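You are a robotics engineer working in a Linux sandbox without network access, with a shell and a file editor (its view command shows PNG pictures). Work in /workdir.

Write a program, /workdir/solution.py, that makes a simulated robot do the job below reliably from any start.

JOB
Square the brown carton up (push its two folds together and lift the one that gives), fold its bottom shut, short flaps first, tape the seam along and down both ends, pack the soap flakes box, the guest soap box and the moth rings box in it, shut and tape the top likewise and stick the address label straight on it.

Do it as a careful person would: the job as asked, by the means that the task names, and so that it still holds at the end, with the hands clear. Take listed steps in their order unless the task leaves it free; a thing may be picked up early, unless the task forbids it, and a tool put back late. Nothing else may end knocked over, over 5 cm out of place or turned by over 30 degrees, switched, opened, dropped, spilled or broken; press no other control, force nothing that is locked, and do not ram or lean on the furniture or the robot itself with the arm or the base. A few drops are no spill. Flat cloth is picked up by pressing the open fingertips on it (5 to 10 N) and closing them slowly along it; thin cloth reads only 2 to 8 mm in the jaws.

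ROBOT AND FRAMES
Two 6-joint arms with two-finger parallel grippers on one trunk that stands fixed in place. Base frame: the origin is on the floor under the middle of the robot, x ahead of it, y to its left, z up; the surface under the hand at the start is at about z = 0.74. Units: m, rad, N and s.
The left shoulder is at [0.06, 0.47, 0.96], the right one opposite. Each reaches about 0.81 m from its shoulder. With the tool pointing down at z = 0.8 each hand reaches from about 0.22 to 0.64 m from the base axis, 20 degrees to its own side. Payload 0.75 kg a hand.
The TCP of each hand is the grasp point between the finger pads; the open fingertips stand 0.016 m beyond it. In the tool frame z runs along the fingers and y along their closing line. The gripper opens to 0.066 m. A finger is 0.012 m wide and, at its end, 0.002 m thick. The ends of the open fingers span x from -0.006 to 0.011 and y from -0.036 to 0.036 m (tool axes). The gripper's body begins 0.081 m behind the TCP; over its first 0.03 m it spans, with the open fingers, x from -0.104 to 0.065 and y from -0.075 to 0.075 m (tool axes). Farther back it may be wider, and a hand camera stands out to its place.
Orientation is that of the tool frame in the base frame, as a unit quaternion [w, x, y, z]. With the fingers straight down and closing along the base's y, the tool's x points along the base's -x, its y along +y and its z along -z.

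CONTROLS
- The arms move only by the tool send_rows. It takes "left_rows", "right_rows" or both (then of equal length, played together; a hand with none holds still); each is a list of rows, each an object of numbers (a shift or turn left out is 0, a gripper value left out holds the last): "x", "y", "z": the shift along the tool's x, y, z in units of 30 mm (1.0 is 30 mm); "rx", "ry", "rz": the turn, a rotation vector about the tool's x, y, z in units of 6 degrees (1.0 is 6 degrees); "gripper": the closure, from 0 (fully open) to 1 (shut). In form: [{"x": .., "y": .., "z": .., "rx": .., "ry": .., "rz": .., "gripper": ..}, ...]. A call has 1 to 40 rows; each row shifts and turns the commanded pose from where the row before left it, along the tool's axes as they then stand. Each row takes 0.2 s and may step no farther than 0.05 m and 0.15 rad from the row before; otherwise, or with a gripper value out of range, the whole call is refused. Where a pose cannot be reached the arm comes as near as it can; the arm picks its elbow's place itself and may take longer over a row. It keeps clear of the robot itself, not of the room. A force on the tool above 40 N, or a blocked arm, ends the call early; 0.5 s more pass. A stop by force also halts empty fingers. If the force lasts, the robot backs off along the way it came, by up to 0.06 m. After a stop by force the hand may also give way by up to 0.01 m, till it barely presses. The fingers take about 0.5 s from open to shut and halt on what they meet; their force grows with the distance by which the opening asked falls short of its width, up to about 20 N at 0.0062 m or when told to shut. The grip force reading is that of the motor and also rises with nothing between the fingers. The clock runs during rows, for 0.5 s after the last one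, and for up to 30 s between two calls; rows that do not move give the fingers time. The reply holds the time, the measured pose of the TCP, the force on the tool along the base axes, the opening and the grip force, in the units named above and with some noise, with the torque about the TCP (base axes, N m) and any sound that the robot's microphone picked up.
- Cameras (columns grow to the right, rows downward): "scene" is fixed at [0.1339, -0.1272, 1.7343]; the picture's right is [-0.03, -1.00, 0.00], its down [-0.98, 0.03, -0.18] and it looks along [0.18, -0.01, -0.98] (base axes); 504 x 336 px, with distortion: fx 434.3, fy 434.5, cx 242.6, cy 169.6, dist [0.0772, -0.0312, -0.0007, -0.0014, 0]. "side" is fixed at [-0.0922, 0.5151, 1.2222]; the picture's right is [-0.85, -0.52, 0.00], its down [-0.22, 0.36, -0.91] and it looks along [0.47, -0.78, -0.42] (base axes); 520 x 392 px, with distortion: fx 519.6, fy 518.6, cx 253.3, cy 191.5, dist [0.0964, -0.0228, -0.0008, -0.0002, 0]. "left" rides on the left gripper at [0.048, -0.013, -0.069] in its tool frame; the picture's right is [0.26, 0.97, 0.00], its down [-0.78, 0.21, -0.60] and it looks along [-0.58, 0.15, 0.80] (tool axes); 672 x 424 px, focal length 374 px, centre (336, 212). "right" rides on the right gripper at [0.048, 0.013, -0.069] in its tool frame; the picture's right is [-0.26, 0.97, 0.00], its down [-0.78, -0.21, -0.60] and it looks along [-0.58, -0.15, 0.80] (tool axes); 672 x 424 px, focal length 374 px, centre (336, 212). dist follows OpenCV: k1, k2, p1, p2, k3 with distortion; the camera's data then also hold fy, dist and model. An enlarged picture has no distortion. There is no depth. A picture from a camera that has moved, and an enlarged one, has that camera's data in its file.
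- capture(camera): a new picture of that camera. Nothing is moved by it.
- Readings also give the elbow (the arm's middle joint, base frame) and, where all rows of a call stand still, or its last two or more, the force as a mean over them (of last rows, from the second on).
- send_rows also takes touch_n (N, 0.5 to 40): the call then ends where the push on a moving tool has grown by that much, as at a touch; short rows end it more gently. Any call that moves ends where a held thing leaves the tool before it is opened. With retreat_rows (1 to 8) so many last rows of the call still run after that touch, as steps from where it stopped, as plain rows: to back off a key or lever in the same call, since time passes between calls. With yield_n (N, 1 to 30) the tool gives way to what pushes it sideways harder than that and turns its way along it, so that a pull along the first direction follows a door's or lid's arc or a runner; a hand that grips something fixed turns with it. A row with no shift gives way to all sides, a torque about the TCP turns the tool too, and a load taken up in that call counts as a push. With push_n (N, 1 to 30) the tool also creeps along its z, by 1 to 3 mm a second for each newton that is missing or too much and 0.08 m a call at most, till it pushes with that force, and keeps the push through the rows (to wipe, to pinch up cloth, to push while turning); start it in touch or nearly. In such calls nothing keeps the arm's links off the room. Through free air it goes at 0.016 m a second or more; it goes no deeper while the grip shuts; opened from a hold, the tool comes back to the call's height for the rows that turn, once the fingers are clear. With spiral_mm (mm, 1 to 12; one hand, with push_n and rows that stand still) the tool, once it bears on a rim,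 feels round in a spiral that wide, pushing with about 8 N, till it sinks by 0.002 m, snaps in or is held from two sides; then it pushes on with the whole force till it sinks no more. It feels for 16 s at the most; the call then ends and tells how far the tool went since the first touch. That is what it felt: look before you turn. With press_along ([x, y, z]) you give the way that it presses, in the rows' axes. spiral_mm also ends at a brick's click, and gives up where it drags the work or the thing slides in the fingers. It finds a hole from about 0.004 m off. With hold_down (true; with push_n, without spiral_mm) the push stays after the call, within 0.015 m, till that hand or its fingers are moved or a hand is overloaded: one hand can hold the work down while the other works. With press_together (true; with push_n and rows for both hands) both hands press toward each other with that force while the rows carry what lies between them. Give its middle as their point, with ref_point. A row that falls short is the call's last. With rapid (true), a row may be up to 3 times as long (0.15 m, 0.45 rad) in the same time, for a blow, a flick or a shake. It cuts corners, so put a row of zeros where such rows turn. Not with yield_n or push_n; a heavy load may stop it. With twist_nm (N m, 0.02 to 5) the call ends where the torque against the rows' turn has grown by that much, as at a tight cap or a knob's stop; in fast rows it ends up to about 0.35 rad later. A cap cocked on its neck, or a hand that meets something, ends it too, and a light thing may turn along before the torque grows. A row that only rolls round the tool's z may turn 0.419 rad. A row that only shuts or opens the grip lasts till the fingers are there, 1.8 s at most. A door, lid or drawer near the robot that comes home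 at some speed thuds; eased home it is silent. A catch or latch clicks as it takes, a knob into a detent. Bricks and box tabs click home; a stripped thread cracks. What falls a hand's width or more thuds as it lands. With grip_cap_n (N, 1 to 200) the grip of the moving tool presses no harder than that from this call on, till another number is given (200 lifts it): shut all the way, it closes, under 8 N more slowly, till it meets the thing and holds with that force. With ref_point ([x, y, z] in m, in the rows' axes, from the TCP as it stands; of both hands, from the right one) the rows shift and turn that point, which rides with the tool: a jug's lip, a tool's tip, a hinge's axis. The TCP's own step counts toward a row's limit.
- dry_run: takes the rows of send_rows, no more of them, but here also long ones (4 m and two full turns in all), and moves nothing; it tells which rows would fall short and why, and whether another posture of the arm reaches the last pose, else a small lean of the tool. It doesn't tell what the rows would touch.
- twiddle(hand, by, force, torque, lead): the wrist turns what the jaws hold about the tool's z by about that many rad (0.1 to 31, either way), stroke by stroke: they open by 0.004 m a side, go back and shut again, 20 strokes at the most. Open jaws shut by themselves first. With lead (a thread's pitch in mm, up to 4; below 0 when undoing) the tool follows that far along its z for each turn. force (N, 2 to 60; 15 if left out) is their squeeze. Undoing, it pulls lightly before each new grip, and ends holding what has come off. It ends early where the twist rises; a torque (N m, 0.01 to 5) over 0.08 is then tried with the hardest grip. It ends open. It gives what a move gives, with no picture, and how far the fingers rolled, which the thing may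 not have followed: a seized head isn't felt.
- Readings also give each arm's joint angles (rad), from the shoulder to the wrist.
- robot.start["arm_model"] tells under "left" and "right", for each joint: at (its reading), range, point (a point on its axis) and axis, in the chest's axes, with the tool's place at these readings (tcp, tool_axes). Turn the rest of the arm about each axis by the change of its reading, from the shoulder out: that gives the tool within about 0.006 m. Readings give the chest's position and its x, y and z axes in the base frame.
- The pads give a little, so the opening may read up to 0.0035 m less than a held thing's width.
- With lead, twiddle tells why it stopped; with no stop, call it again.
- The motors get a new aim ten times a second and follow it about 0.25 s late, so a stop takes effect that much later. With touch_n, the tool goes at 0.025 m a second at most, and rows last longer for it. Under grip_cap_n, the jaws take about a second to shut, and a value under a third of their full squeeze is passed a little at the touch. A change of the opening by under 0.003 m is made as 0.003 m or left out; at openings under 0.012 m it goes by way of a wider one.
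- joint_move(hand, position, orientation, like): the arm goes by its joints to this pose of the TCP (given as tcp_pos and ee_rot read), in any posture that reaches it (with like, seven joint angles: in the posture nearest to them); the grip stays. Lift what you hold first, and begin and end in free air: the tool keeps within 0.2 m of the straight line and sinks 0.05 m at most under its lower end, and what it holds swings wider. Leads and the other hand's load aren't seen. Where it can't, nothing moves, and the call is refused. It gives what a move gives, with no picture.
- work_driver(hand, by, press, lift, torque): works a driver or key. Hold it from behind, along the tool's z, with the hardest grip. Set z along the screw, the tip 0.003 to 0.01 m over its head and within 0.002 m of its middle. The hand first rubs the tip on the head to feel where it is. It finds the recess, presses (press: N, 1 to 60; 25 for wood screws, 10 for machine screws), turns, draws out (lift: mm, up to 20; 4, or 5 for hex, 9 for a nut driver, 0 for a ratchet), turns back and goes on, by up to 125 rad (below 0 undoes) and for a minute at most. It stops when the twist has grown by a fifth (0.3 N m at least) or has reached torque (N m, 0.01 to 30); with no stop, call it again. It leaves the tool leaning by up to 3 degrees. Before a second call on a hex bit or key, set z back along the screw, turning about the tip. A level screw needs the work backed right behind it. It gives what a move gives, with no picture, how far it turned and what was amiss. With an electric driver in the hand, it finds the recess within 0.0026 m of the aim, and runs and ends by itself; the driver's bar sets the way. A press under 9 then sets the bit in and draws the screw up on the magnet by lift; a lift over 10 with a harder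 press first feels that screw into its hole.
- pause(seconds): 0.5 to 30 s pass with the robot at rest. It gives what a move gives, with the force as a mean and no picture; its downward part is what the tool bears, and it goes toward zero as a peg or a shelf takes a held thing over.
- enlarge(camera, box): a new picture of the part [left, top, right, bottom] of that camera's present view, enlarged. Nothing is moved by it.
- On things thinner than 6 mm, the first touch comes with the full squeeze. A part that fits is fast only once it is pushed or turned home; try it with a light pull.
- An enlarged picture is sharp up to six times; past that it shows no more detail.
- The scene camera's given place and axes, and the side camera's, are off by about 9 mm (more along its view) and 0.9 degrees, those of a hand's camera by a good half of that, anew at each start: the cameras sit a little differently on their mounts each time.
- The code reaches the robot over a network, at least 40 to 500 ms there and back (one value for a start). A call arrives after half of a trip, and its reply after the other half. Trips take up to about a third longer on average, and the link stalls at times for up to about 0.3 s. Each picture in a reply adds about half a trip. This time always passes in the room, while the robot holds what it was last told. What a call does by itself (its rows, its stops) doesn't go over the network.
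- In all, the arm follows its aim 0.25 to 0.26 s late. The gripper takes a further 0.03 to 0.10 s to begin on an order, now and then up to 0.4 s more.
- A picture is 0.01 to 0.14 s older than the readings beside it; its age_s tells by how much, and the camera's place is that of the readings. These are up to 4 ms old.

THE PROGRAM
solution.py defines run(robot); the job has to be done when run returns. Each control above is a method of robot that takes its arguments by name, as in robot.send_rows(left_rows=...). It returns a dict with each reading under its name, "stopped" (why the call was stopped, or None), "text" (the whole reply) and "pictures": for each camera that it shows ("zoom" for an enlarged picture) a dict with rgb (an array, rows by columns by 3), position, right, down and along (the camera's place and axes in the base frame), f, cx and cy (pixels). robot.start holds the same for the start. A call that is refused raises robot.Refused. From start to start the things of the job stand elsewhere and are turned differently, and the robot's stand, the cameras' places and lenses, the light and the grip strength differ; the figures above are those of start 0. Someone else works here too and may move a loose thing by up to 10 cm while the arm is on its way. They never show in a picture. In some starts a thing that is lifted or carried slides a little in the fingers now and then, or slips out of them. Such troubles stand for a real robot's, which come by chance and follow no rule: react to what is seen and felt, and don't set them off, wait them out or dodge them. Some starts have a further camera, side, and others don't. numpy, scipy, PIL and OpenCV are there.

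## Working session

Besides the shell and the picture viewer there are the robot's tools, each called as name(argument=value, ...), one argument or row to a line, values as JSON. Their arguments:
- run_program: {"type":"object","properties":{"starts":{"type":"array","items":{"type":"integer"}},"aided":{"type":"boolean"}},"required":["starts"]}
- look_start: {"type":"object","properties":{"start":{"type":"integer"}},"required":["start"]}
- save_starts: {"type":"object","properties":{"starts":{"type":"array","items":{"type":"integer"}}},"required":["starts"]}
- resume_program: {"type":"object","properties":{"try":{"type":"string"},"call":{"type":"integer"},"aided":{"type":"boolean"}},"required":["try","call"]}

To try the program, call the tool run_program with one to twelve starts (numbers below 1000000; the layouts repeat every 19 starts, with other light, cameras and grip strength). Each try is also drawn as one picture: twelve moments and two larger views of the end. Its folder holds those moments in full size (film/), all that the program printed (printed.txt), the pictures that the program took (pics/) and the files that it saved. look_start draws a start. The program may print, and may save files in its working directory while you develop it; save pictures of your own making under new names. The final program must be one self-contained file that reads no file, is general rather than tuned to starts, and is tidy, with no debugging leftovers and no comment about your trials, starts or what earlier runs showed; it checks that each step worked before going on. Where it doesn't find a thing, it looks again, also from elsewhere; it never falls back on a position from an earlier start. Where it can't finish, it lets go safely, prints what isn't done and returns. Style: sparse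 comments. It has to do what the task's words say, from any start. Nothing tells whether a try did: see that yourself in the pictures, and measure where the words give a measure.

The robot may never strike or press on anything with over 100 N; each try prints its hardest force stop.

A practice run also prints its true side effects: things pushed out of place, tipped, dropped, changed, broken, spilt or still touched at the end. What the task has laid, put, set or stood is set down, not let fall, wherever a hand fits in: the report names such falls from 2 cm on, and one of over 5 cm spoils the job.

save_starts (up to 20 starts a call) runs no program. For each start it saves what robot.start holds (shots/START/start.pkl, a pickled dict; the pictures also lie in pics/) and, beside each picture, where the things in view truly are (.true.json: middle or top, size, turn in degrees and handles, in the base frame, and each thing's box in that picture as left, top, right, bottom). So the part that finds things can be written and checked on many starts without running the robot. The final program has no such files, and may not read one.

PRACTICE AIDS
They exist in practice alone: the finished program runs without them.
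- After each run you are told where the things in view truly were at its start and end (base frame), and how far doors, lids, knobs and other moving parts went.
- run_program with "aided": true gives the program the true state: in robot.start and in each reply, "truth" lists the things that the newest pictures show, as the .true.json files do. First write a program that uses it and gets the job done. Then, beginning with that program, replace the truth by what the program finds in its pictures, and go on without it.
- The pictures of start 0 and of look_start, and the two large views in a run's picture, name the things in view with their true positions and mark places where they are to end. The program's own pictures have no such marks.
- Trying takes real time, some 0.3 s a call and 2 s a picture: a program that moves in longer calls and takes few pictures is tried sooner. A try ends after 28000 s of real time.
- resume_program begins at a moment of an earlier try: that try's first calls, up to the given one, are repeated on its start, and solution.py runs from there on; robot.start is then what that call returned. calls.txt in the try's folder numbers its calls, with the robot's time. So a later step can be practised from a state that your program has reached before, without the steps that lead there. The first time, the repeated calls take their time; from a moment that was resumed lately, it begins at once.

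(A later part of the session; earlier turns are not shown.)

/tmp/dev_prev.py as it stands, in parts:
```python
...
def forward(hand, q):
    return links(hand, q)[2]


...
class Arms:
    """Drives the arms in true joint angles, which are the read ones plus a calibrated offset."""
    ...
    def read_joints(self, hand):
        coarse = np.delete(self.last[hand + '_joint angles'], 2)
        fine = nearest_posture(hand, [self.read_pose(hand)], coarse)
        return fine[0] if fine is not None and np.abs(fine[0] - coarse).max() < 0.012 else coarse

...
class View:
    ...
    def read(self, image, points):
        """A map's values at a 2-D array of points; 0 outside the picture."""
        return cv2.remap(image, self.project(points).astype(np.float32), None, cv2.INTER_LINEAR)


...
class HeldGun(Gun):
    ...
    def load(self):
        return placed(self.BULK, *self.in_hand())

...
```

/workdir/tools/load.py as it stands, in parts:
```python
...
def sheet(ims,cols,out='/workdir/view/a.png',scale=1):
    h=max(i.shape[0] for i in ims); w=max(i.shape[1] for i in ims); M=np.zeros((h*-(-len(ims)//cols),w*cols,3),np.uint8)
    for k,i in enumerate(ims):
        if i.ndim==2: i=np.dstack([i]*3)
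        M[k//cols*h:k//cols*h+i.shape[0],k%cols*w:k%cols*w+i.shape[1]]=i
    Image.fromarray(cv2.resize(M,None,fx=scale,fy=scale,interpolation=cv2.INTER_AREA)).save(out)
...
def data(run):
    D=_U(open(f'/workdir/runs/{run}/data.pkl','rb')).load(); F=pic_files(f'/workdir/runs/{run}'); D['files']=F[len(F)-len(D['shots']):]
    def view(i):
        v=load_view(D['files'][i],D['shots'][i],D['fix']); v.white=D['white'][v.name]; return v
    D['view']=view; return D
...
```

View /workdir/view/a.png

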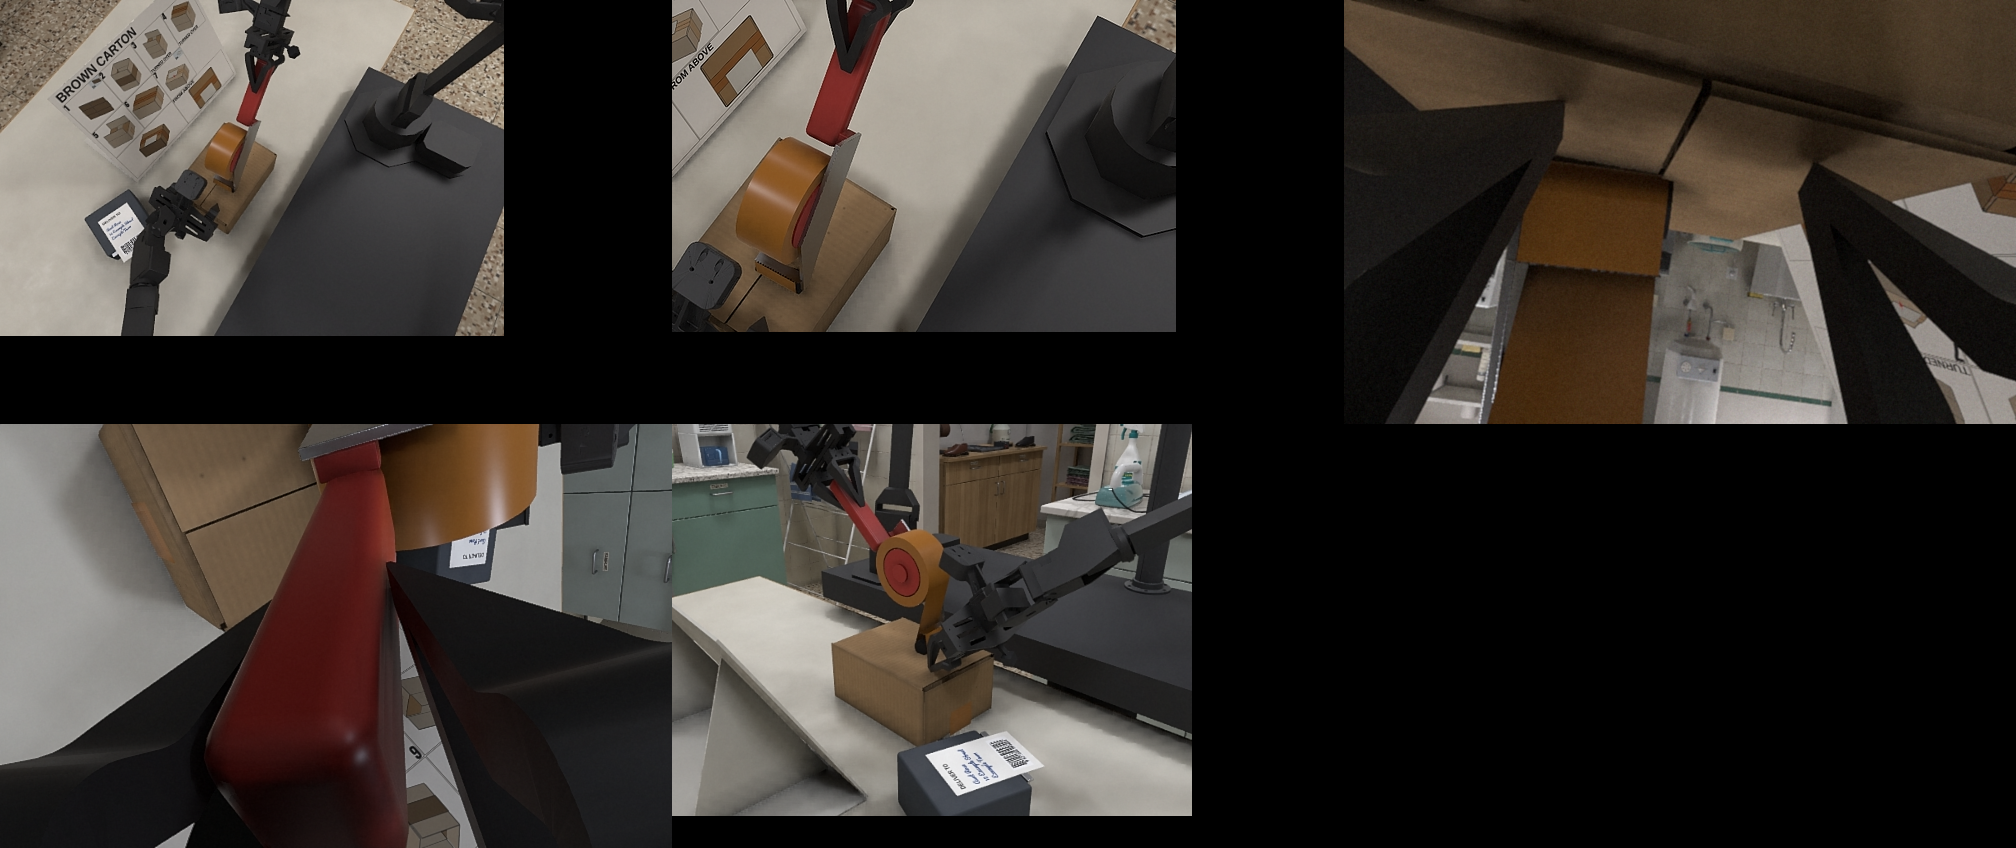

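```bash
cd /workdir && cat > /tmp/g2.py <<'E'
exec(open('/workdir/tools/load.py').read())
for run in sys.argv[1:]:
    try: D=data(run)
    except Exception as e: print(run,'-'); continue
    tr={n:r for n,tag,k,r,h in D['trace']}; out=[]
    for n,tag,b,a,fit,T,sh in D['looks']:
        g=T.get('red tape gun')
        if not g or not g.get('handles') or g['centre'][2]<0.85 or g['call']<n-4: continue
        m=max(k for k in tr if k<=g['call']); A=Arms.__new__(Arms); A.last=tr[m]; p,R=forward('right',A.read_joints('right')+D['fix']['right'][6:])
        a_,d=R.T@(np.array(g['handles'][0])-p),R.T@(np.array(g['centre'])-g['handles'][0])
        sw=math.degrees(math.atan2(-d[0],d[2]))
        if 'show' in tag or 'align' in tag: out.append(f'| M{a.swing:.0f}/{sw:.1f},{a_[2]*1000:.0f}')
        elif tag.startswith('to hold') or 'press' in tag: out.append(f'{sw:.1f},{a_[2]*1000:.0f}')
    print(run[-3:],*out)
E
OMP_NUM_THREADS=1 python /tmp/g2.py $(ls runs | grep -E '^(116|092|095|097|099)_') 2>&1 | cut -c1-260 | tail -45; grep -n "^class Stroke" -A45 p/*.py | cut -d- -f3- | cut -c1-170
```

```text
t20 | M-0/-0.9,25 -0.9,19 -0.8,19 | M-0/0.1,25 | M-0/0.1,26 | M-1/-0.6,15 -0.4,9 | M-0/0.0,24 | M-2/-1.8,18 -1.3,13 | M-1/-0.7,22 | M-4/-3.9,15 -3.9,11 -4.2,10 | M-6/-5.0,15 -5.2,11 | M-5/-4.9,20
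t28 | M9/5.7,16 5.4,12 5.5,12 | M6/6.3,14 5.4,12 | M7/5.8,18 | M8/5.3,14 6.1,12 6.0,11 | M7/6.7,14 5.7,12 | M9/6.0,17
t57 | M0/-0.2,8 -0.2,7 -0.8,6 | M0/0.9,8 -0.7,7 | M2/0.7,11 | M-2/-2.1,10 -2.1,10 -1.4,10 | M-3/-2.0,9 -3.3,10 | M-2/-2.7,13 | M-1/-1.4,10 -2.1,9 | M-1/-1.0,12
t59 | M-7/-6.5,8 -6.9,7 -6.8,6 | M-7/-6.6,8 -6.6,8 | M-7/-6.9,13 | M-8/-6.0,8 -6.4,6 -6.6,7 | M-8/-7.2,8 -7.1,8 | M-7/-7.1,12
t61 | M1/0.9,11 1.0,7 1.0,7 | M1/1.6,11 -0.8,7 | M1/1.3,14 | M2/2.2,8 1.9,4 2.2,3 | M1/1.3,8 0.0,4 | M2/1.5,10
t62 | M3/2.2,10 1.7,10 1.6,9 | M2/2.8,10 1.1,8 | M3/2.4,13 | M1/0.1,10 1.6,8 1.0,9 | M-0/-0.5,14 -0.7,12 | M0/-0.7,17
t63 | M-5/-6.3,6 -6.2,7 -6.2,6 | M-5/-5.4,6 -5.5,8 | M-3/-4.1,10 | M-6/-6.4,6 -6.1,7 -6.3,8 | M-6/-6.1,7 -6.7,9 | M-5/-5.6,10
t64 | M-4/-3.9,12 -7.9,13 -7.7,14 | M-7/-7.8,15 -7.5,13 -7.6,13 | M-7/-6.6,20 -7.2,19 | M-6/-6.7,23
t65
t67 | M6/4.2,11 4.6,8 4.7,8 | M7/5.0,10 2.2,8 | M2/1.8,14 | M-4/-5.8,15 -5.3,15 | M-3/-4.5,22 | M5/4.4,14 4.6,14 | M6/4.9,16 | M7/5.4,13 3.7,10 4.3,11 | M5/4.2,14 4.6,11 | M6/4.7,17
t65 | M-3/-3.8,4 -4.2,4 -4.3,4 | M-2/-2.3,3 -3.1,12 | M-0/-1.0,7 | M-2/-3.1,1 -2.9,2 -3.0,1 | M-2/-2.9,1 -3.8,9 | M-1/-0.9,5
t68 | M-5/-5.4,-0 -4.9,5 -4.9,5 | M-4/-4.6,-1 -4.2,6 | M-4/-3.8,4 | M-2/-2.2,3 -1.8,6 -2.5,6 | M-3/-3.0,3 -2.3,8 | M-3/-1.8,7
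t72 | M-7/-7.4,5 -6.9,7 -6.8,8 | M-6/-5.9,5 -6.4,8 | M-5/-4.6,18 | M-7/-7.2,4 -7.6,7 -7.5,6 | M-6/-7.7,11 -7.7,13 | M-5/-5.4,16
t75 | M-3/-4.1,6 -4.5,7 -4.3,6 | M-3/-3.8,7 -3.9,8 | M-3/-2.9,11 | M-3/-4.4,9 -3.6,8 -3.9,8 | M-4/-3.7,8 -4.3,9 | M-3/-3.6,11
t76 | M2/0.9,9 0.7,7 0.5,7 | M2/1.2,9 -1.2,8 | M2/2.0,13 | M1/0.7,8 0.8,8 0.9,7 | M0/-0.1,7 -0.2,7 | M0/0.2,11
t77 | M2/1.8,17 1.2,11 1.3,11 | M1/1.9,20 -0.1,14 | M1/1.2,23 | M-9/-6.9,19 -7.1,14 -6.7,15 | M-9/-8.2,20 -8.5,15 | M-8/-7.8,24
t78 | M1/1.0,8 0.7,8 1.1,8 | M1/1.7,9 0.4,8 | M1/0.6,12 | M1/0.3,8 0.5,9 0.5,8 | M-1/-0.0,9 -0.7,9 | M0/-0.1,12
t79 | M-4/-4.9,6 -4.0,8 -4.0,9 | M-3/-3.3,6 -4.5,9 | M-2/-2.3,10 | M-3/-3.7,5 -3.6,6 -3.6,6 | M-3/-3.2,5 -3.9,7 | M-3/-2.8,8
t80 | M-2/-2.3,11 -1.6,12 -2.2,11 | M-2/-1.0,12 -3.5,11 | M-1/-1.7,18 | M-1/0.4,9 0.6,10 0.7,10 | M-2/-1.0,9 -1.6,7 | M-2/-1.0,13
t81 | M8/8.0,6 8.5,5 8.6,5 | M9/8.2,4 7.9,4 | M8/7.2,8 | M9/6.2,11 6.0,9 6.1,9 | M7/6.0,10 6.4,9
t78 | M0/-0.2,9
t78 | M0/0.6,9 0.1,7 0.1,7
131 | M-7/-6.7,11 -7.2,10 -7.2,10 | M-7/-7.2,11 -7.6,12 | M-6/-6.3,15 | M-6/-6.3,9 -6.1,10 -6.9,10 | M-7/-6.0,11 -6.4,12 | M-6/-5.9,14
132 | M-7/-8.3,9 -8.3,9 -8.1,9 | M-6/-6.8,10 -7.1,11 | M-4/-6.0,13 | M-7/-8.2,10 -8.2,10 -7.8,10 | M-6/-7.5,11 -7.5,11 | M-4/-5.6,13
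133 | M8/7.3,9 7.1,7 7.1,7 | M8/7.8,9 5.1,6 | M7/6.3,12 | M6/5.0,15 2.4,17 2.3,18
134 | M1/0.5,17 0.8,11 0.8,11 | M-0/1.3,21 1.2,15 | M1/0.5,25 | M6/6.8,14 6.9,9 6.8,8 | M5/6.2,15 5.2,9 | M6/5.8,22
135 | M8/6.6,6 5.8,5 5.7,4 | M7/7.5,6 4.0,5 | M9/6.6,9 | M7/6.9,9 6.0,8 6.0,8 | M6/7.0,9 5.8,8 | M7/5.7,13
136 | M2/0.5,4 -0.4,6 -0.4,6 | M2/1.7,5 0.9,8 | M3/2.0,9 | M0/-0.0,5 0.3,5 -0.1,6 | M-0/0.4,5 -0.4,6 | M0/0.2,8
137 | M-5/-5.1,10 -5.1,5 -5.1,6 | M-4/-3.4,12 -3.8,9 | M-4/-3.9,16 | M-7/-2.6,22 -2.7,18 -2.8,18 | M-7/-2.1,22 | M-7/-2.8,22 | M3/4.1,10 3.4,6 | M4/4.2,12
138 | M-1/-2.5,10 -1.9,9 -1.7,9 | M-1/-1.1,10 -1.5,10 | M-0/-1.4,14 | M-2/-1.2,11 -1.4,10 -1.3,10 | M-3/-2.7,14 -2.5,12 | M-2/-3.1,17
139 | M-6/-7.0,9 -6.5,9 -6.5,9 | M-4/-5.3,8 -5.9,9 | M-3/-4.9,19 | M-6/-8.2,7 -7.6,8 -7.0,7 | M-6/-6.9,6 -7.0,8 | M-4/-5.4,11
143 | M3/1.1,11 1.3,8 1.5,8 | M3/2.6,10 0.2,7 | M4/2.2,13 | M1/-0.2,12 -0.0,11 0.0,12 | M0/-0.6,12 -0.6,9 | M1/-0.7,15
p/g_strokes.py:6:class Stroke:
    """Named phases of poses, made anew from the things as they were last seen, in one of several variants."""

    def __init__(self, make, hand, *things, enough=ENOUGH):
        self.make, self.hand, self.things, self.enough = make, hand, things, enough
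        self.variant, self.path, self.slack = make.variants[0], None, None

    def phases(self, variant=None):
        return self.make(self.hand, *self.things, **(variant or self.variant))

    def __getitem__(self, phase):
        return self.phases()[phase]

    def touches(self):
        return [self.things[0].name if name == 'box' else name for name in self.make.touches]

    def kept_apart(self, phases):
        """The room between the hand and the stroke's carton in the phases that must not touch it."""
        cartons = (thing.solids() for thing in self.things if isinstance(thing, Carton))
        hands = [placed(self.tool(), *pose) for name in self.make.apart for pose in phases[name]]
        return gaps(np.array(hands), joined(cartons)).min() - 0.008 if hands else ENOUGH

    def tool(self):
        loads = [thing.load() for thing in self.things if isinstance(thing, HeldGun)]
        return joined([hand_shape(self.hand, self.make.width), *loads])


def stroke(width=OPEN, touches=('carton',), apart=(), cost=0.02, **choices):
    """Declares a stroke. Of its variants the first are best: each later one loses a share of the room that counts."""
    def declare(make):
        make.width, make.touches, make.apart, make.cost = width, touches, apart, cost
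        make.variants = [dict(zip(choices, values)) for values in itertools.product(*choices.values())]
        make.variants.sort(key=lambda variant: sum(choices[key].index(value) for key, value in variant.items()))
        return make
    return declare


def leaning(out, lean):
    """The direction of fingers that point down while the hand leans out."""
    return -Z * cos(lean) - out * sin(lean)


def raised(pose, by):
    return moved(pose, by * Z)
```

```bash
cd /workdir && python - <<'E' 2>&1 | tail -20
exec(open('tools/load.py').read())
ims=[]
for run in ('116_start133','101_start93','101_start98'):
    D=data(run); print(run,D['truth']['red tape gun'], len(D['files']))
    for f in D['files'][-4:]:
        if 'scene' in f or 'side' in f: ims.append(np.array(Image.open(f).convert('RGB')))
    ims.append(cv2.resize(np.array(Image.open(sorted(glob.glob(f'runs/{run}/film/*'))[-1]).convert('RGB')),(520,392)))
sheet(ims,3)
E
```

```text
116_start133 {'name': 'red tape gun', 'centre': [0.366, -0.306, 0.824], 'size': [0.307, 0.125, 0.058], 'yaw': -99.0, 'tilt': 90, 'foot_top_z': [0.68, 0.969], 'handles': [[0.375, -0.245, 0.897]], 'call': 980} 331
101_start93 {'name': 'red tape gun', 'centre': [0.316, -0.329, 0.827], 'size': [0.307, 0.125, 0.058], 'yaw': -68.0, 'tilt': 90, 'foot_top_z': [0.671, 0.983], 'handles': [[0.297, -0.283, 0.908]], 'call': 734} 297
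101_start98 {'name': 'red tape gun', 'centre': [0.295, -0.383, 0.827], 'size': [0.307, 0.125, 0.058], 'yaw': -68.0, 'tilt': 90, 'foot_top_z': [0.671, 0.983], 'handles': [[0.276, -0.337, 0.908]], 'call': 924} 359
```

View /workdir/view/a.png

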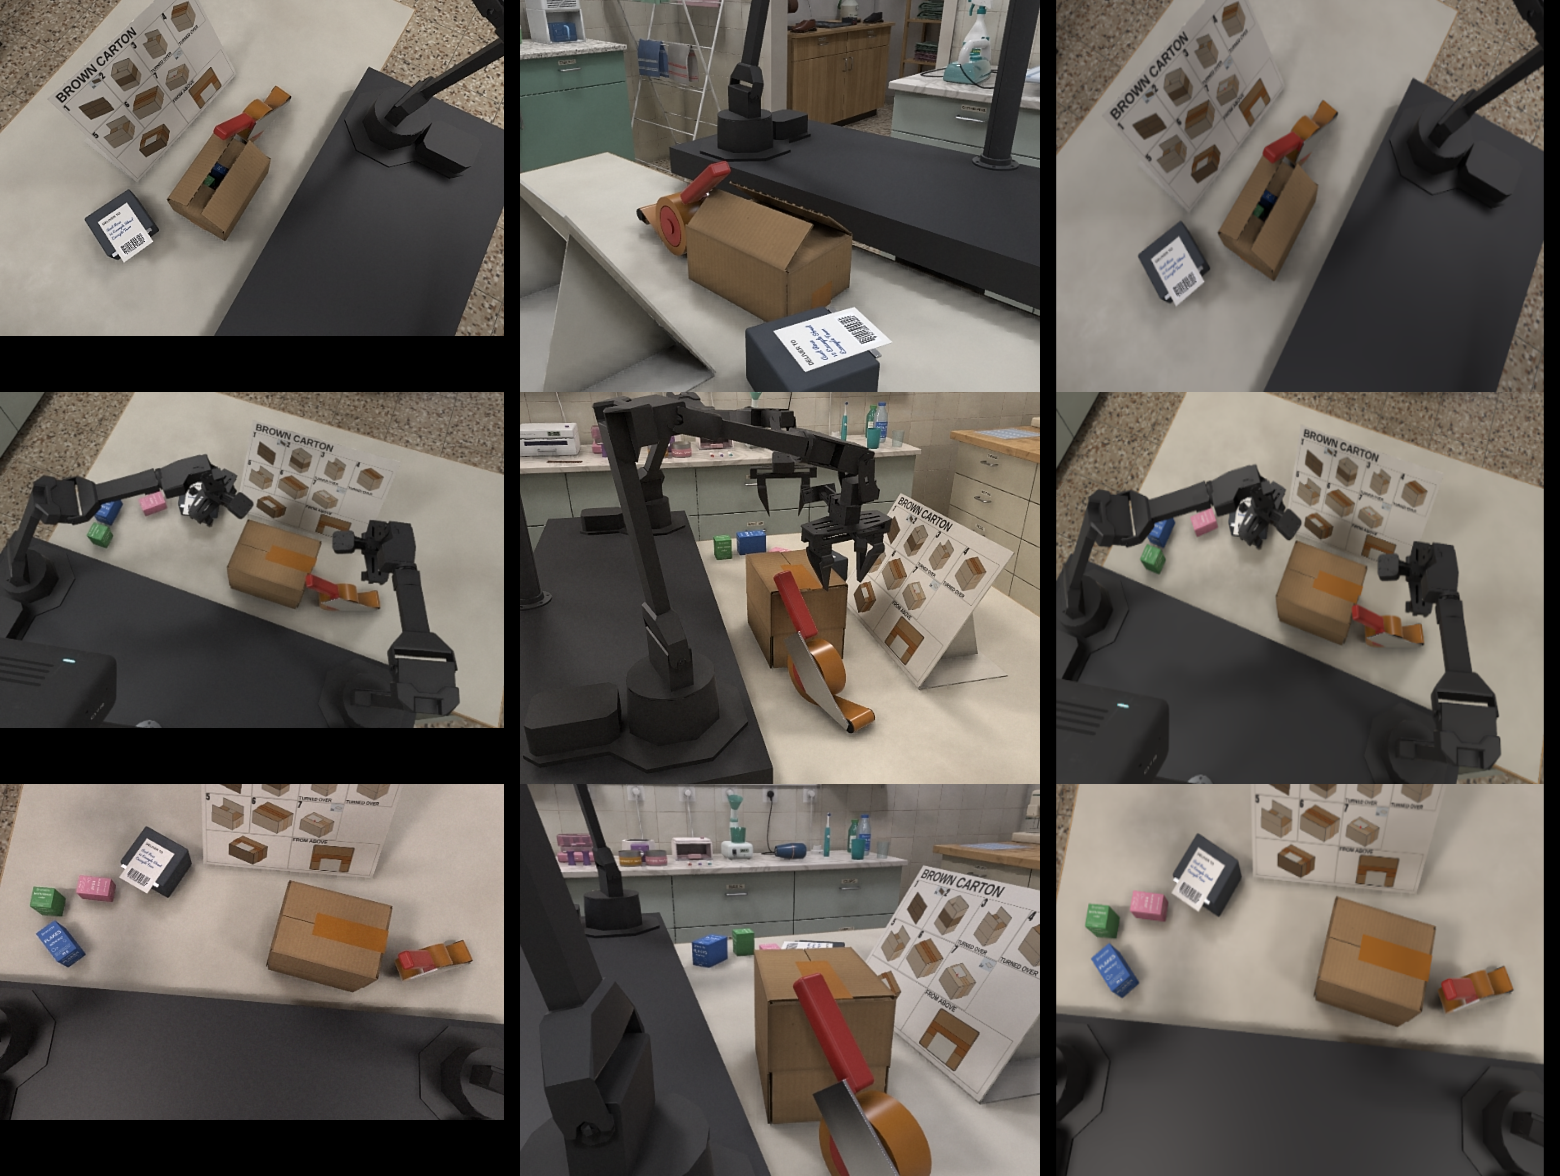

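```bash
cd /workdir && sed -n 283,342p p/g_strokes.py; cat p/f_fitting.py | sed -n 60,178p; grep -n "def towing" -A28 p/h_planning.py; grep -n "^def rate" -A32 p/h_planning.py | head -60
```

```text
def park_box(hand, box, target, tilt, side, end):
    return handling(box, target, target, tilt, end * (box.size[1] / 2 - 0.02), 0.1, side)


# Where a box goes in the carton, how the hand tilts, and how far off the middle it grips.
PACKING = {'soap flakes box': (0.039, 0.014, 14, 0), 'guest soap box': (-0.037, -0.027, 0, 0.004),
           'moth rings box': (-0.035, 0.042, 18, -0.002)}


def packed(box, c, along=None):
    x, y, _ = c.at(along or PACKING[box.name][0], PACKING[box.name][1])
    return box.but(x=x, y=y, yaw=c.yaw, height=0.008)


@stroke(touches=('carton', 'box'), side=(45, -45, 135, -135))
def pack_box(hand, box, c, side):
    return handling(box, packed(box, c, -0.045), packed(box, c), *PACKING[box.name][2:], 0.185, side)


def gun_arc(gun, angle, tilt, slid=0.0):
    """The hand's pose on the handle when the gun is raised about its roller end."""
    ahead, up = 0.241 - (0.241 + slid) * cos(angle) + 0.03 * sin(angle), (0.241 + slid) * sin(angle) - 0.03 * (1 - cos(angle))
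    return gun.at(ahead, 0, up + 0.006), gun.axes @ rot(Y, -tilt) @ DOWN @ rot(Z, 180 * gun.flipped)


def hanging(gun, tilt=0):
    return vec(0.35, min(gun.y, -0.45), 1.09), rot(Y, -tilt) @ DOWN


@stroke(touches=('tape gun',))
def take_gun(hand, gun):
    """The gun swings down in the grip as it is raised; the hand tilts to meet it."""
    grip = gun_arc(gun, 0, 0)
    return dict(start=[raised(grip, 0.13)], near=[raised(grip, 0.05)], around=[grip],
                lift=[gun_arc(gun, angle, min(0.6 * angle, 38)) for angle in sweep(0, 66, 6)],
                hang=[raised(gun_arc(gun, 66, 38), 0.06), hanging(gun, 24 if gun.flipped else -24), hanging(gun)])


@stroke(touches=('tape gun',), cost=0.1, lean=(10, 25, 40, 55), sign=(1, -1))
def tow_gun(hand, gun, target, lean, sign, depth=0.006):
    """The open fingertips press on the roll and take the gun along."""
    out = unit((SHOULDER[hand] - gun.roll_top()) * [1, 1, 0])
    axes = frame(leaning(out, lean), sign * cross(Z, out))
    way = [tip_at(step.roll_top() + (0.0045 * sin(lean) - depth) * Z, rot(Z, step.yaw - gun.yaw) @ axes)
           for step in (gun.towards(target, share) for share in sweep(0, 1, 0.125))]
    return dict(start=[raised(way[0], 0.11)], near=[raised(way[0], 0.02)], press=way[:1], go=way, away=[raised(way[-1], 0.11)])


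@stroke(0.02, touches=('tape gun',))
def align_gun(hand, gun, held):
    """Tilting lets the gun's weight turn it back in line with the fingers."""
    return dict(start=[hanging(gun)], tilt=[hanging(gun, math.copysign(26, held.swing)), hanging(gun)])


@stroke(touches=('tape gun',), tilt=(20, 30))
def lay_gun(hand, gun, swing, slid, tilt):
    first = 90 - tilt - swing
    touch = gun_arc(gun, first, tilt, slid)
    return dict(start=[hanging(gun)], near=[raised(touch, 0.06), raised(touch, 0.012)], touch=[touch],
                lay=[raised(gun_arc(gun, angle, tilt * angle / first, slid), -0.002) for angle in sweep(first, 0, 5)],
    centre = thing.middle()
    shifts, turns = sweep(-reach, reach, blur / 2), sweep(-turn, turn, math.degrees(blur / radius) / 1.5)
    shifts = np.array(list(itertools.product(shifts, shifts, [0])))
    score, total = np.zeros((len(turns), len(shifts))), 1e-9
    for view in views:
        edges = Edges(thing, view, 0.006, cover)
        edges.keep(edges.outer)
        if len(edges.points) < 5:
            continue
        which = random.integers(len(edges.points), size=240)
        points = edges.points[which] + random.uniform(-1.5 * blur, 1.5 * blur, (240, 1)) * edges.across[which]
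        hit = cast(view.eye, points, thing.solids())[0]
        colour_of, sign = np.where(hit < 0, edges.sides[which].max(1), hit), np.where(hit < 0, -1., 1.)
        weight = len(edges.points) / 240
        total += len(edges.points)
        for colour in set(thing.colours):
            own = np.array([colour == other for other in thing.colours])[colour_of]
            for i, angle in enumerate(turns if own.any() else ()):
                spots = centre + (points[own] - centre) @ rot(Z, angle).T + shifts[:, None]
                score[i] += weight * view.read(view.share(colour), spots) @ sign[own]
    score = score / total - 0.01 * norm(shifts) / reach - 0.01 * np.abs(turns)[:, None] / turn
    i, j = np.unravel_index(score.argmax(), score.shape)
    x, y, _ = centre + shifts[j] + rot(Z, turns[i]) @ (thing.at() - centre)
    thing = thing.but(x=x, y=y, yaw=thing.yaw + turns[i])
    if blur > 0.008:
        return search(thing, views, blur * 0.9, math.degrees(blur / radius), cover)
    return thing, score[i, j]


Fit = collections.namedtuple('Fit', 'thing share score')


def refine(thing, views, spread, cover=NOTHING):
    """Fits the values named in spread to the pictures' edges; tells the share of the outline found, and a score of all edges."""
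    keys, first = list(spread), vec(*(getattr(thing, key) for key in spread))
    overhead = 0.002 + 0.01 * max(thing.middle()[2] - 0.85, 0)
    doubt = vec(*spread.values(), *(0.001 if view.name in HANDS else overhead for view in views for _ in 'uv'))
    change = np.zeros(len(doubt))
    for reach, blurs in ((0.012, (0.005, 0.003)), (0.006, (0.002, 0.0012)), (0.004, (0.001, 0.0007))):
        offsets, rows, evidence, outer = np.linspace(-reach, reach, 25), [], [], []
        nudged = [thing.but(**{key: getattr(thing, key) + 0.01 * spread[key]}).solids() for key in keys]
        for i, view in enumerate(views):
            edges = Edges(thing, view, cover=cover)
            if len(edges.points) > 3:
                J = np.zeros((len(edges.points), len(doubt)))
                J[:, :len(keys)] = np.transpose([((edges.on(solids) - edges.points) * edges.across).sum(1) / 0.01 for solids in nudged])
                own = slice(len(keys) + 2 * i, len(keys) + 2 * i + 2)
                J[:, own] = edges.across @ view.axes[:, :2] * doubt[own]
                edges.points = edges.points + edges.across * (J[:, own] @ change[own])[:, None]
                rows.append(J)
                evidence.append(edges.evidence(thing, view, offsets))
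                outer.append(edges.outer)
        if not rows:
            return Fit(thing, 0.0, 0.0)
        J, evidence, outer, step = np.concatenate(rows), np.concatenate(evidence), np.concatenate(outer), 0 * change
        for blur in np.repeat(blurs, 5):
            likely = evidence * np.exp(-0.5 * ((offsets - (J @ step)[:, None]) / blur) ** 2)
            mass = likely.sum(1) + 1e-9
            weighted = J.T * (mass / (mass + 0.4)) / (3 * blur) ** 2
            step = np.linalg.solve(weighted @ J + np.eye(len(doubt)), weighted @ (likely @ offsets / mass) - change)
        change += step
        thing = thing.but(**dict(zip(keys, first + (change * doubt)[:len(keys)])))
    found = (evidence * (np.abs(offsets - (J @ step)[:, None]) < 0.002)).max(1) > 0.25
    return Fit(thing, found[outer].sum() / (outer.sum() + 5), found.sum() - 0.5 * len(found))


def best_fit(guesses, views, cover=NOTHING):
    return max((refine(guess, views, guess.doubts, cover) for guess in guesses), key=lambda fit: fit.score)


def locate(thing, views, cover):
    """Fits a thing near where it is thought to be and, unless that fits well, within a hand's length of there."""
    fits = []
    for reach, turn in ((0.018, 8), (0.13, 45)):
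        fits.append(best_fit([search(thing, views, reach, turn, cover)[0]], views, cover))
        if fits[-1].share > 0.8:
            break
    return max(fits, key=lambda fit: fit.score)


def overlap(carton, views):
    """How many square centimetres of the carton's outline are filled with its colour, less those that are not."""
    total = 0
    for view in views:
        mask = np.zeros(view.rgb.shape[:2], np.uint8)
        for points in corners(carton.solids()):
            cv2.fillConvexPoly(mask, cv2.convexHull(view.project(points).astype(np.int32)), 1)
        total += view.share(CARD)[mask > 0].sum() * (100 * norm(carton.middle() - view.eye) / view.f) ** 2
    return total


def fit_flaps(carton, views, cover, sides=('near', 'far', 'left', 'right') * 2):
    """Tries flaps of a standing carton at all their likely angles."""
    for side in sides:
        beneath = side in HANDS and max(carton.near, carton.far) > 30
        angles = (-25, 0, 88) if beneath else (getattr(carton, side), -25, 0, 25, 50, 88)
        fits = (refine(carton.but(**{side: angle}), views, carton.doubts, cover) for angle in angles)
        carton = max(fits, key=lambda fit: fit.score + 0.5 * overlap(fit.thing, views)
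                     + 10 * (abs(getattr(fit.thing, side) - getattr(carton, side)) < 12)).thing
    return carton


def bare_ends(c, views):
    """The halves of the seam on which, or below whose end, no tape is seen."""
    bare = []
    for end, sign in SIDE.items():
        lane = [(x, 0.002, Z) for x in sweep(0, 0.096, 0.008)] + [(0.1085, -z, sign * c.ex) for z in sweep(0.008, 0.036, 0.007)]
        points = np.array([[c.at(sign * x, y, z) for y in (-0.012, 0.012, -0.045, 0.045)] for x, z, _ in lane])
        normals, taped = np.array([normal for *_, normal in lane]), False
        for view in views:
            tint = view.read(cv2.blur(view.tints, (3, 3)), points)[..., :2] @ unit(vec(*ORANGE[:2]))
            clear = view.read(np.float32(~view.covered), points).min(1) > 0.9
            facing = (unit(view.eye - points[:, 0]) * normals).sum(1) > 0.3
            taped = taped | clear & facing & (tint[:, :2].min(1) - tint[:, 2:].mean(1) > 0.16)
        if not taped.all():
            bare.insert(0, end)
    return bare


114:def towing(room, gun, home):
115-    """A stroke that takes the gun toward its home, as far as there is room."""
116-    def spare(thing):
117-        return room.spare(thing.bulk(), (gun.name,))
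118-
119-    def needs(option):
120-        hand, target = option
121-        least = min(spare(gun.towards(target, share)) for share in sweep(0.125, 1, 0.125))
122-        return [least - min(spare(gun) - 0.012, 0), corners(target.bulk())[..., 0].min() - room.near_edge + 0.04,
123-                Stroke(tow_gun, hand, gun, target)]
124-    turn, options = wrap(home.yaw - gun.yaw), []
125-    for way, far, by in itertools.product(range(0, 360, 15), (0.04, 0.08, 0.14, 0.22, 0.3), (0, 0.5, 1)):
126-        target = gun.but(x=gun.x + far * cos(way), y=gun.y + far * sin(way), yaw=gun.yaw + by * np.clip(turn, -60, 60))
127-        left = norm(target.at() - home.at()) + 0.0012 * abs(wrap(home.yaw - target.yaw))
128-        options += [(0.03 * left, (hand, target)) for hand in HANDS]
129-    return best_of(room, options, needs).needs[-1]
130-
131-
132-def label_spot(c):
133-    return Label(x=c.at(0, LABEL_SIDE)[0], y=c.at(0, LABEL_SIDE)[1], z=c.z, height=c.height + 0.0035, yaw=c.yaw - 90)
134-
135-
136-def needs_to_label(room, c, label):
137-    return [on_table(room, c), c.solids(), Stroke(take_label, 'left', label, c), Stroke(press_label, 'right', c, label_spot(c))]
138-
139-
140-def plan_places(room, flat, label):
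141-    """A choice of where the carton is to be for each step."""
142-    plan = {}
6:def rate(room, stroke, floor=-1.0):
7-    """Gives a stroke its roomiest variant and joint path, and tells its slack; anything below the floor is as bad."""
8-    hand, tool, best = stroke.hand, stroke.tool(), floor
9-    stroke.path = None
10-    for rank, variant in enumerate(stroke.make.variants):
11-        cap = stroke.enough * (1 - stroke.make.cost * rank)
12-        if best >= cap:
13-            break
14-        phases = stroke.phases(variant)
15-        poses, cap = [pose for phase in phases.values() for pose in phase], min(cap, stroke.kept_apart(phases))
16-        for q in postures(hand, fill({hand: poses}, 0.04, 0.3)[hand]):
17-            q -= 2 * np.pi * np.round((q.max(0) + q.min(0)) / (4 * np.pi))
18-            if min(cap, spare_reach(q - room.arms.offset[hand])) > best:
19-                slack = min(cap, room.slack(hand, thinned(q), tool, stroke.touches())) - 0.0001 * (q[0, 4] < 0)
20-                if slack > best:
21-                    best, stroke.variant, stroke.path = slack, variant, q
22-    stroke.slack = best
23-    return best
24-
25-
26-def thinned(q, spacing=0.025):
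27-    way = np.r_[0, np.cumsum(norm(np.diff(q, axis=0) * LEVER))]
28-    return q[np.r_[np.unique(way // spacing, return_index=True)[1], -1]]
29-
30-
31:def rate_all(room, needs, floor=-1.0, order=None):
32-    """The least slack among needs: strokes, solids that the carton sweeps, or plain numbers."""
33-    least, order = ENOUGH, order or list(range(len(needs)))
34-    for i in list(order):
35-        need = needs[i]
36-        least = min(least, rate(room, need, floor) if isinstance(need, Stroke) else
37-                    room.spare(need, ('carton',)) if isinstance(need, np.ndarray) else need)
38-        if least <= floor:
39-            order.insert(0, order.pop(order.index(i)))
40-            break
41-    return least
42-
43-
44-def best_of(room, options, needs, found=None):
45-    """The best of (cost, option) pairs by the slack of what each needs, less its cost."""
46-    best, orders = found or Choice(None, -1.0, [], 0), {}
47-    for cost, option in sorted(options, key=lambda pair: pair[0]):
48-        if ENOUGH - 0.003 - cost <= best.slack - best.cost:
49-            break
50-        wanted, floor = needs(option), best.slack - best.cost + cost
51-        slack = rate_all(room, wanted, floor, orders.setdefault(len(wanted), list(range(len(wanted)))))
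52-        if slack > floor + 1e-9:
53-            best = Choice(option, slack, wanted, cost)
54-    if best.thing is None:
55-        raise Trouble('no place within reach')
56-    return best
57-
58-
59-def best_place(room, wish, needs, turning=1):
60-    """Searches around a wished place, from coarse to fine."""
61-    def around(centre, xs, ys, turns):
62-        for dx, dy, turn in itertools.product(xs, ys, np.unique(turning * turns)):
63-            thing = centre.but(x=centre.x + dx, y=centre.y + dy, yaw=centre.yaw + turn)
```

```bash
cd /workdir && grep -n "Gun" p/i_survey.py p/h_planning.py | cut -c1-170; grep -n "^def find" -A22 p/*.py | cut -d- -f3- | cut -c1-170; grep -E "DROPPED|STEP 5|Try 1" runs/101_start93/log.txt runs/101_start98/log.txt | cut -c1-200; cat tools/sub.py
```

```text
p/i_survey.py:77:    wanted = [([Carton(yaw=-90)], 45), ([Feeder(yaw=-90)], 45), ([Gun(yaw=yaw) for yaw in (0, -35, 35)], 25)]
p/i_survey.py:89:                       for thing in things.values() if not isinstance(thing, (Carton, Gun))])
p/h_planning.py:93:    held = HeldGun(z=0.016)
p/i_survey.py:22:def find(variants, views, turn, cover=NOTHING):
    """Looks anywhere on the table for a thing, in any of some variants. Gives the best fit."""
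    points = corners(variants[0].solids()).reshape(-1, 3)
    grid, window = table_grid(points[:, 2].max() - 0.005), int(np.ptp(points[:, :2], axis=0).min() / CELL)
    likely = grid[..., 0] > 0.18
    for colour in set(variants[0].colours):
        shares = np.array([view.read(view.share(colour), grid) for view in views])
        likely = likely * cv2.blur(np.maximum(shares, 0).sum(0) / (np.abs(shares).sum(0) + 0.5), (window, window))
    best = Fit(variants[0], 0.0, 0.0)
    for _ in range(4):
        spot = grid[np.unravel_index(likely.argmax(), likely.shape)]
        likely[norm(grid - spot) < 0.08] = 0
        for thing in variants:
            x, y, _ = spot + thing.at() - thing.middle()
            guess = thing.but(x=x, y=y)
            guess = search(guess, nearest_views(guess, views, 4), 0.06, turn, cover)[0]
            best = max(best, refine(guess, nearest_views(guess, views, 6), guess.doubts, cover), key=lambda fit: fit.share)
        if best.share > 0.55:
            break
    return best


def table_edges(views, solids):
runs/101_start93/log.txt:95 NOTE park_box.near Try 1 of 6: the guest soap box has moved.
runs/101_start93/log.txt:328 STEP 5 tape the bottom clock 560 real 659 MB 389
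runs/101_start93/log.txt:380 NOTE tape_right.edge DROPPED at [0.3361, -0.4856, 1.0765] []
runs/101_start93/log.txt:380 NOTE tape_right.edge Try 1 of 6: a hand was stopped.
runs/101_start98/log.txt:94 NOTE park_box.near Try 1 of 6: the soap flakes box has moved.
runs/101_start98/log.txt:266 NOTE stop_fold.squeeze Try 1 of 6: the carton does not open.
runs/101_start98/log.txt:585 STEP 5 tape the bottom clock 876 real 969 MB 385
runs/101_start98/log.txt:612 NOTE take_gun.lift Try 1 of 6: a hand was stopped.
runs/101_start98/log.txt:676 NOTE tape_right.edge DROPPED at [0.2659, -0.5093, 1.0557] []
def sub(f,a,b):
    f='/workdir/p/'+f if '/' not in f else f
    s=open(f).read(); assert s.count(a)==1,(f,s.count(a),a); open(f,'w').write(s.replace(a,b))
def between(f,a,z,b):
    """replaces from a up to (not including) z; z=None: to the end"""
    f='/workdir/p/'+f if '/' not in f else f
    s=open(f).read(); assert s.count(a)==1,(f,s.count(a),a); i=s.index(a); j=len(s) if z is None else s.index(z,i+1); open(f,'w').write(s[:i]+b+s[j:])
```

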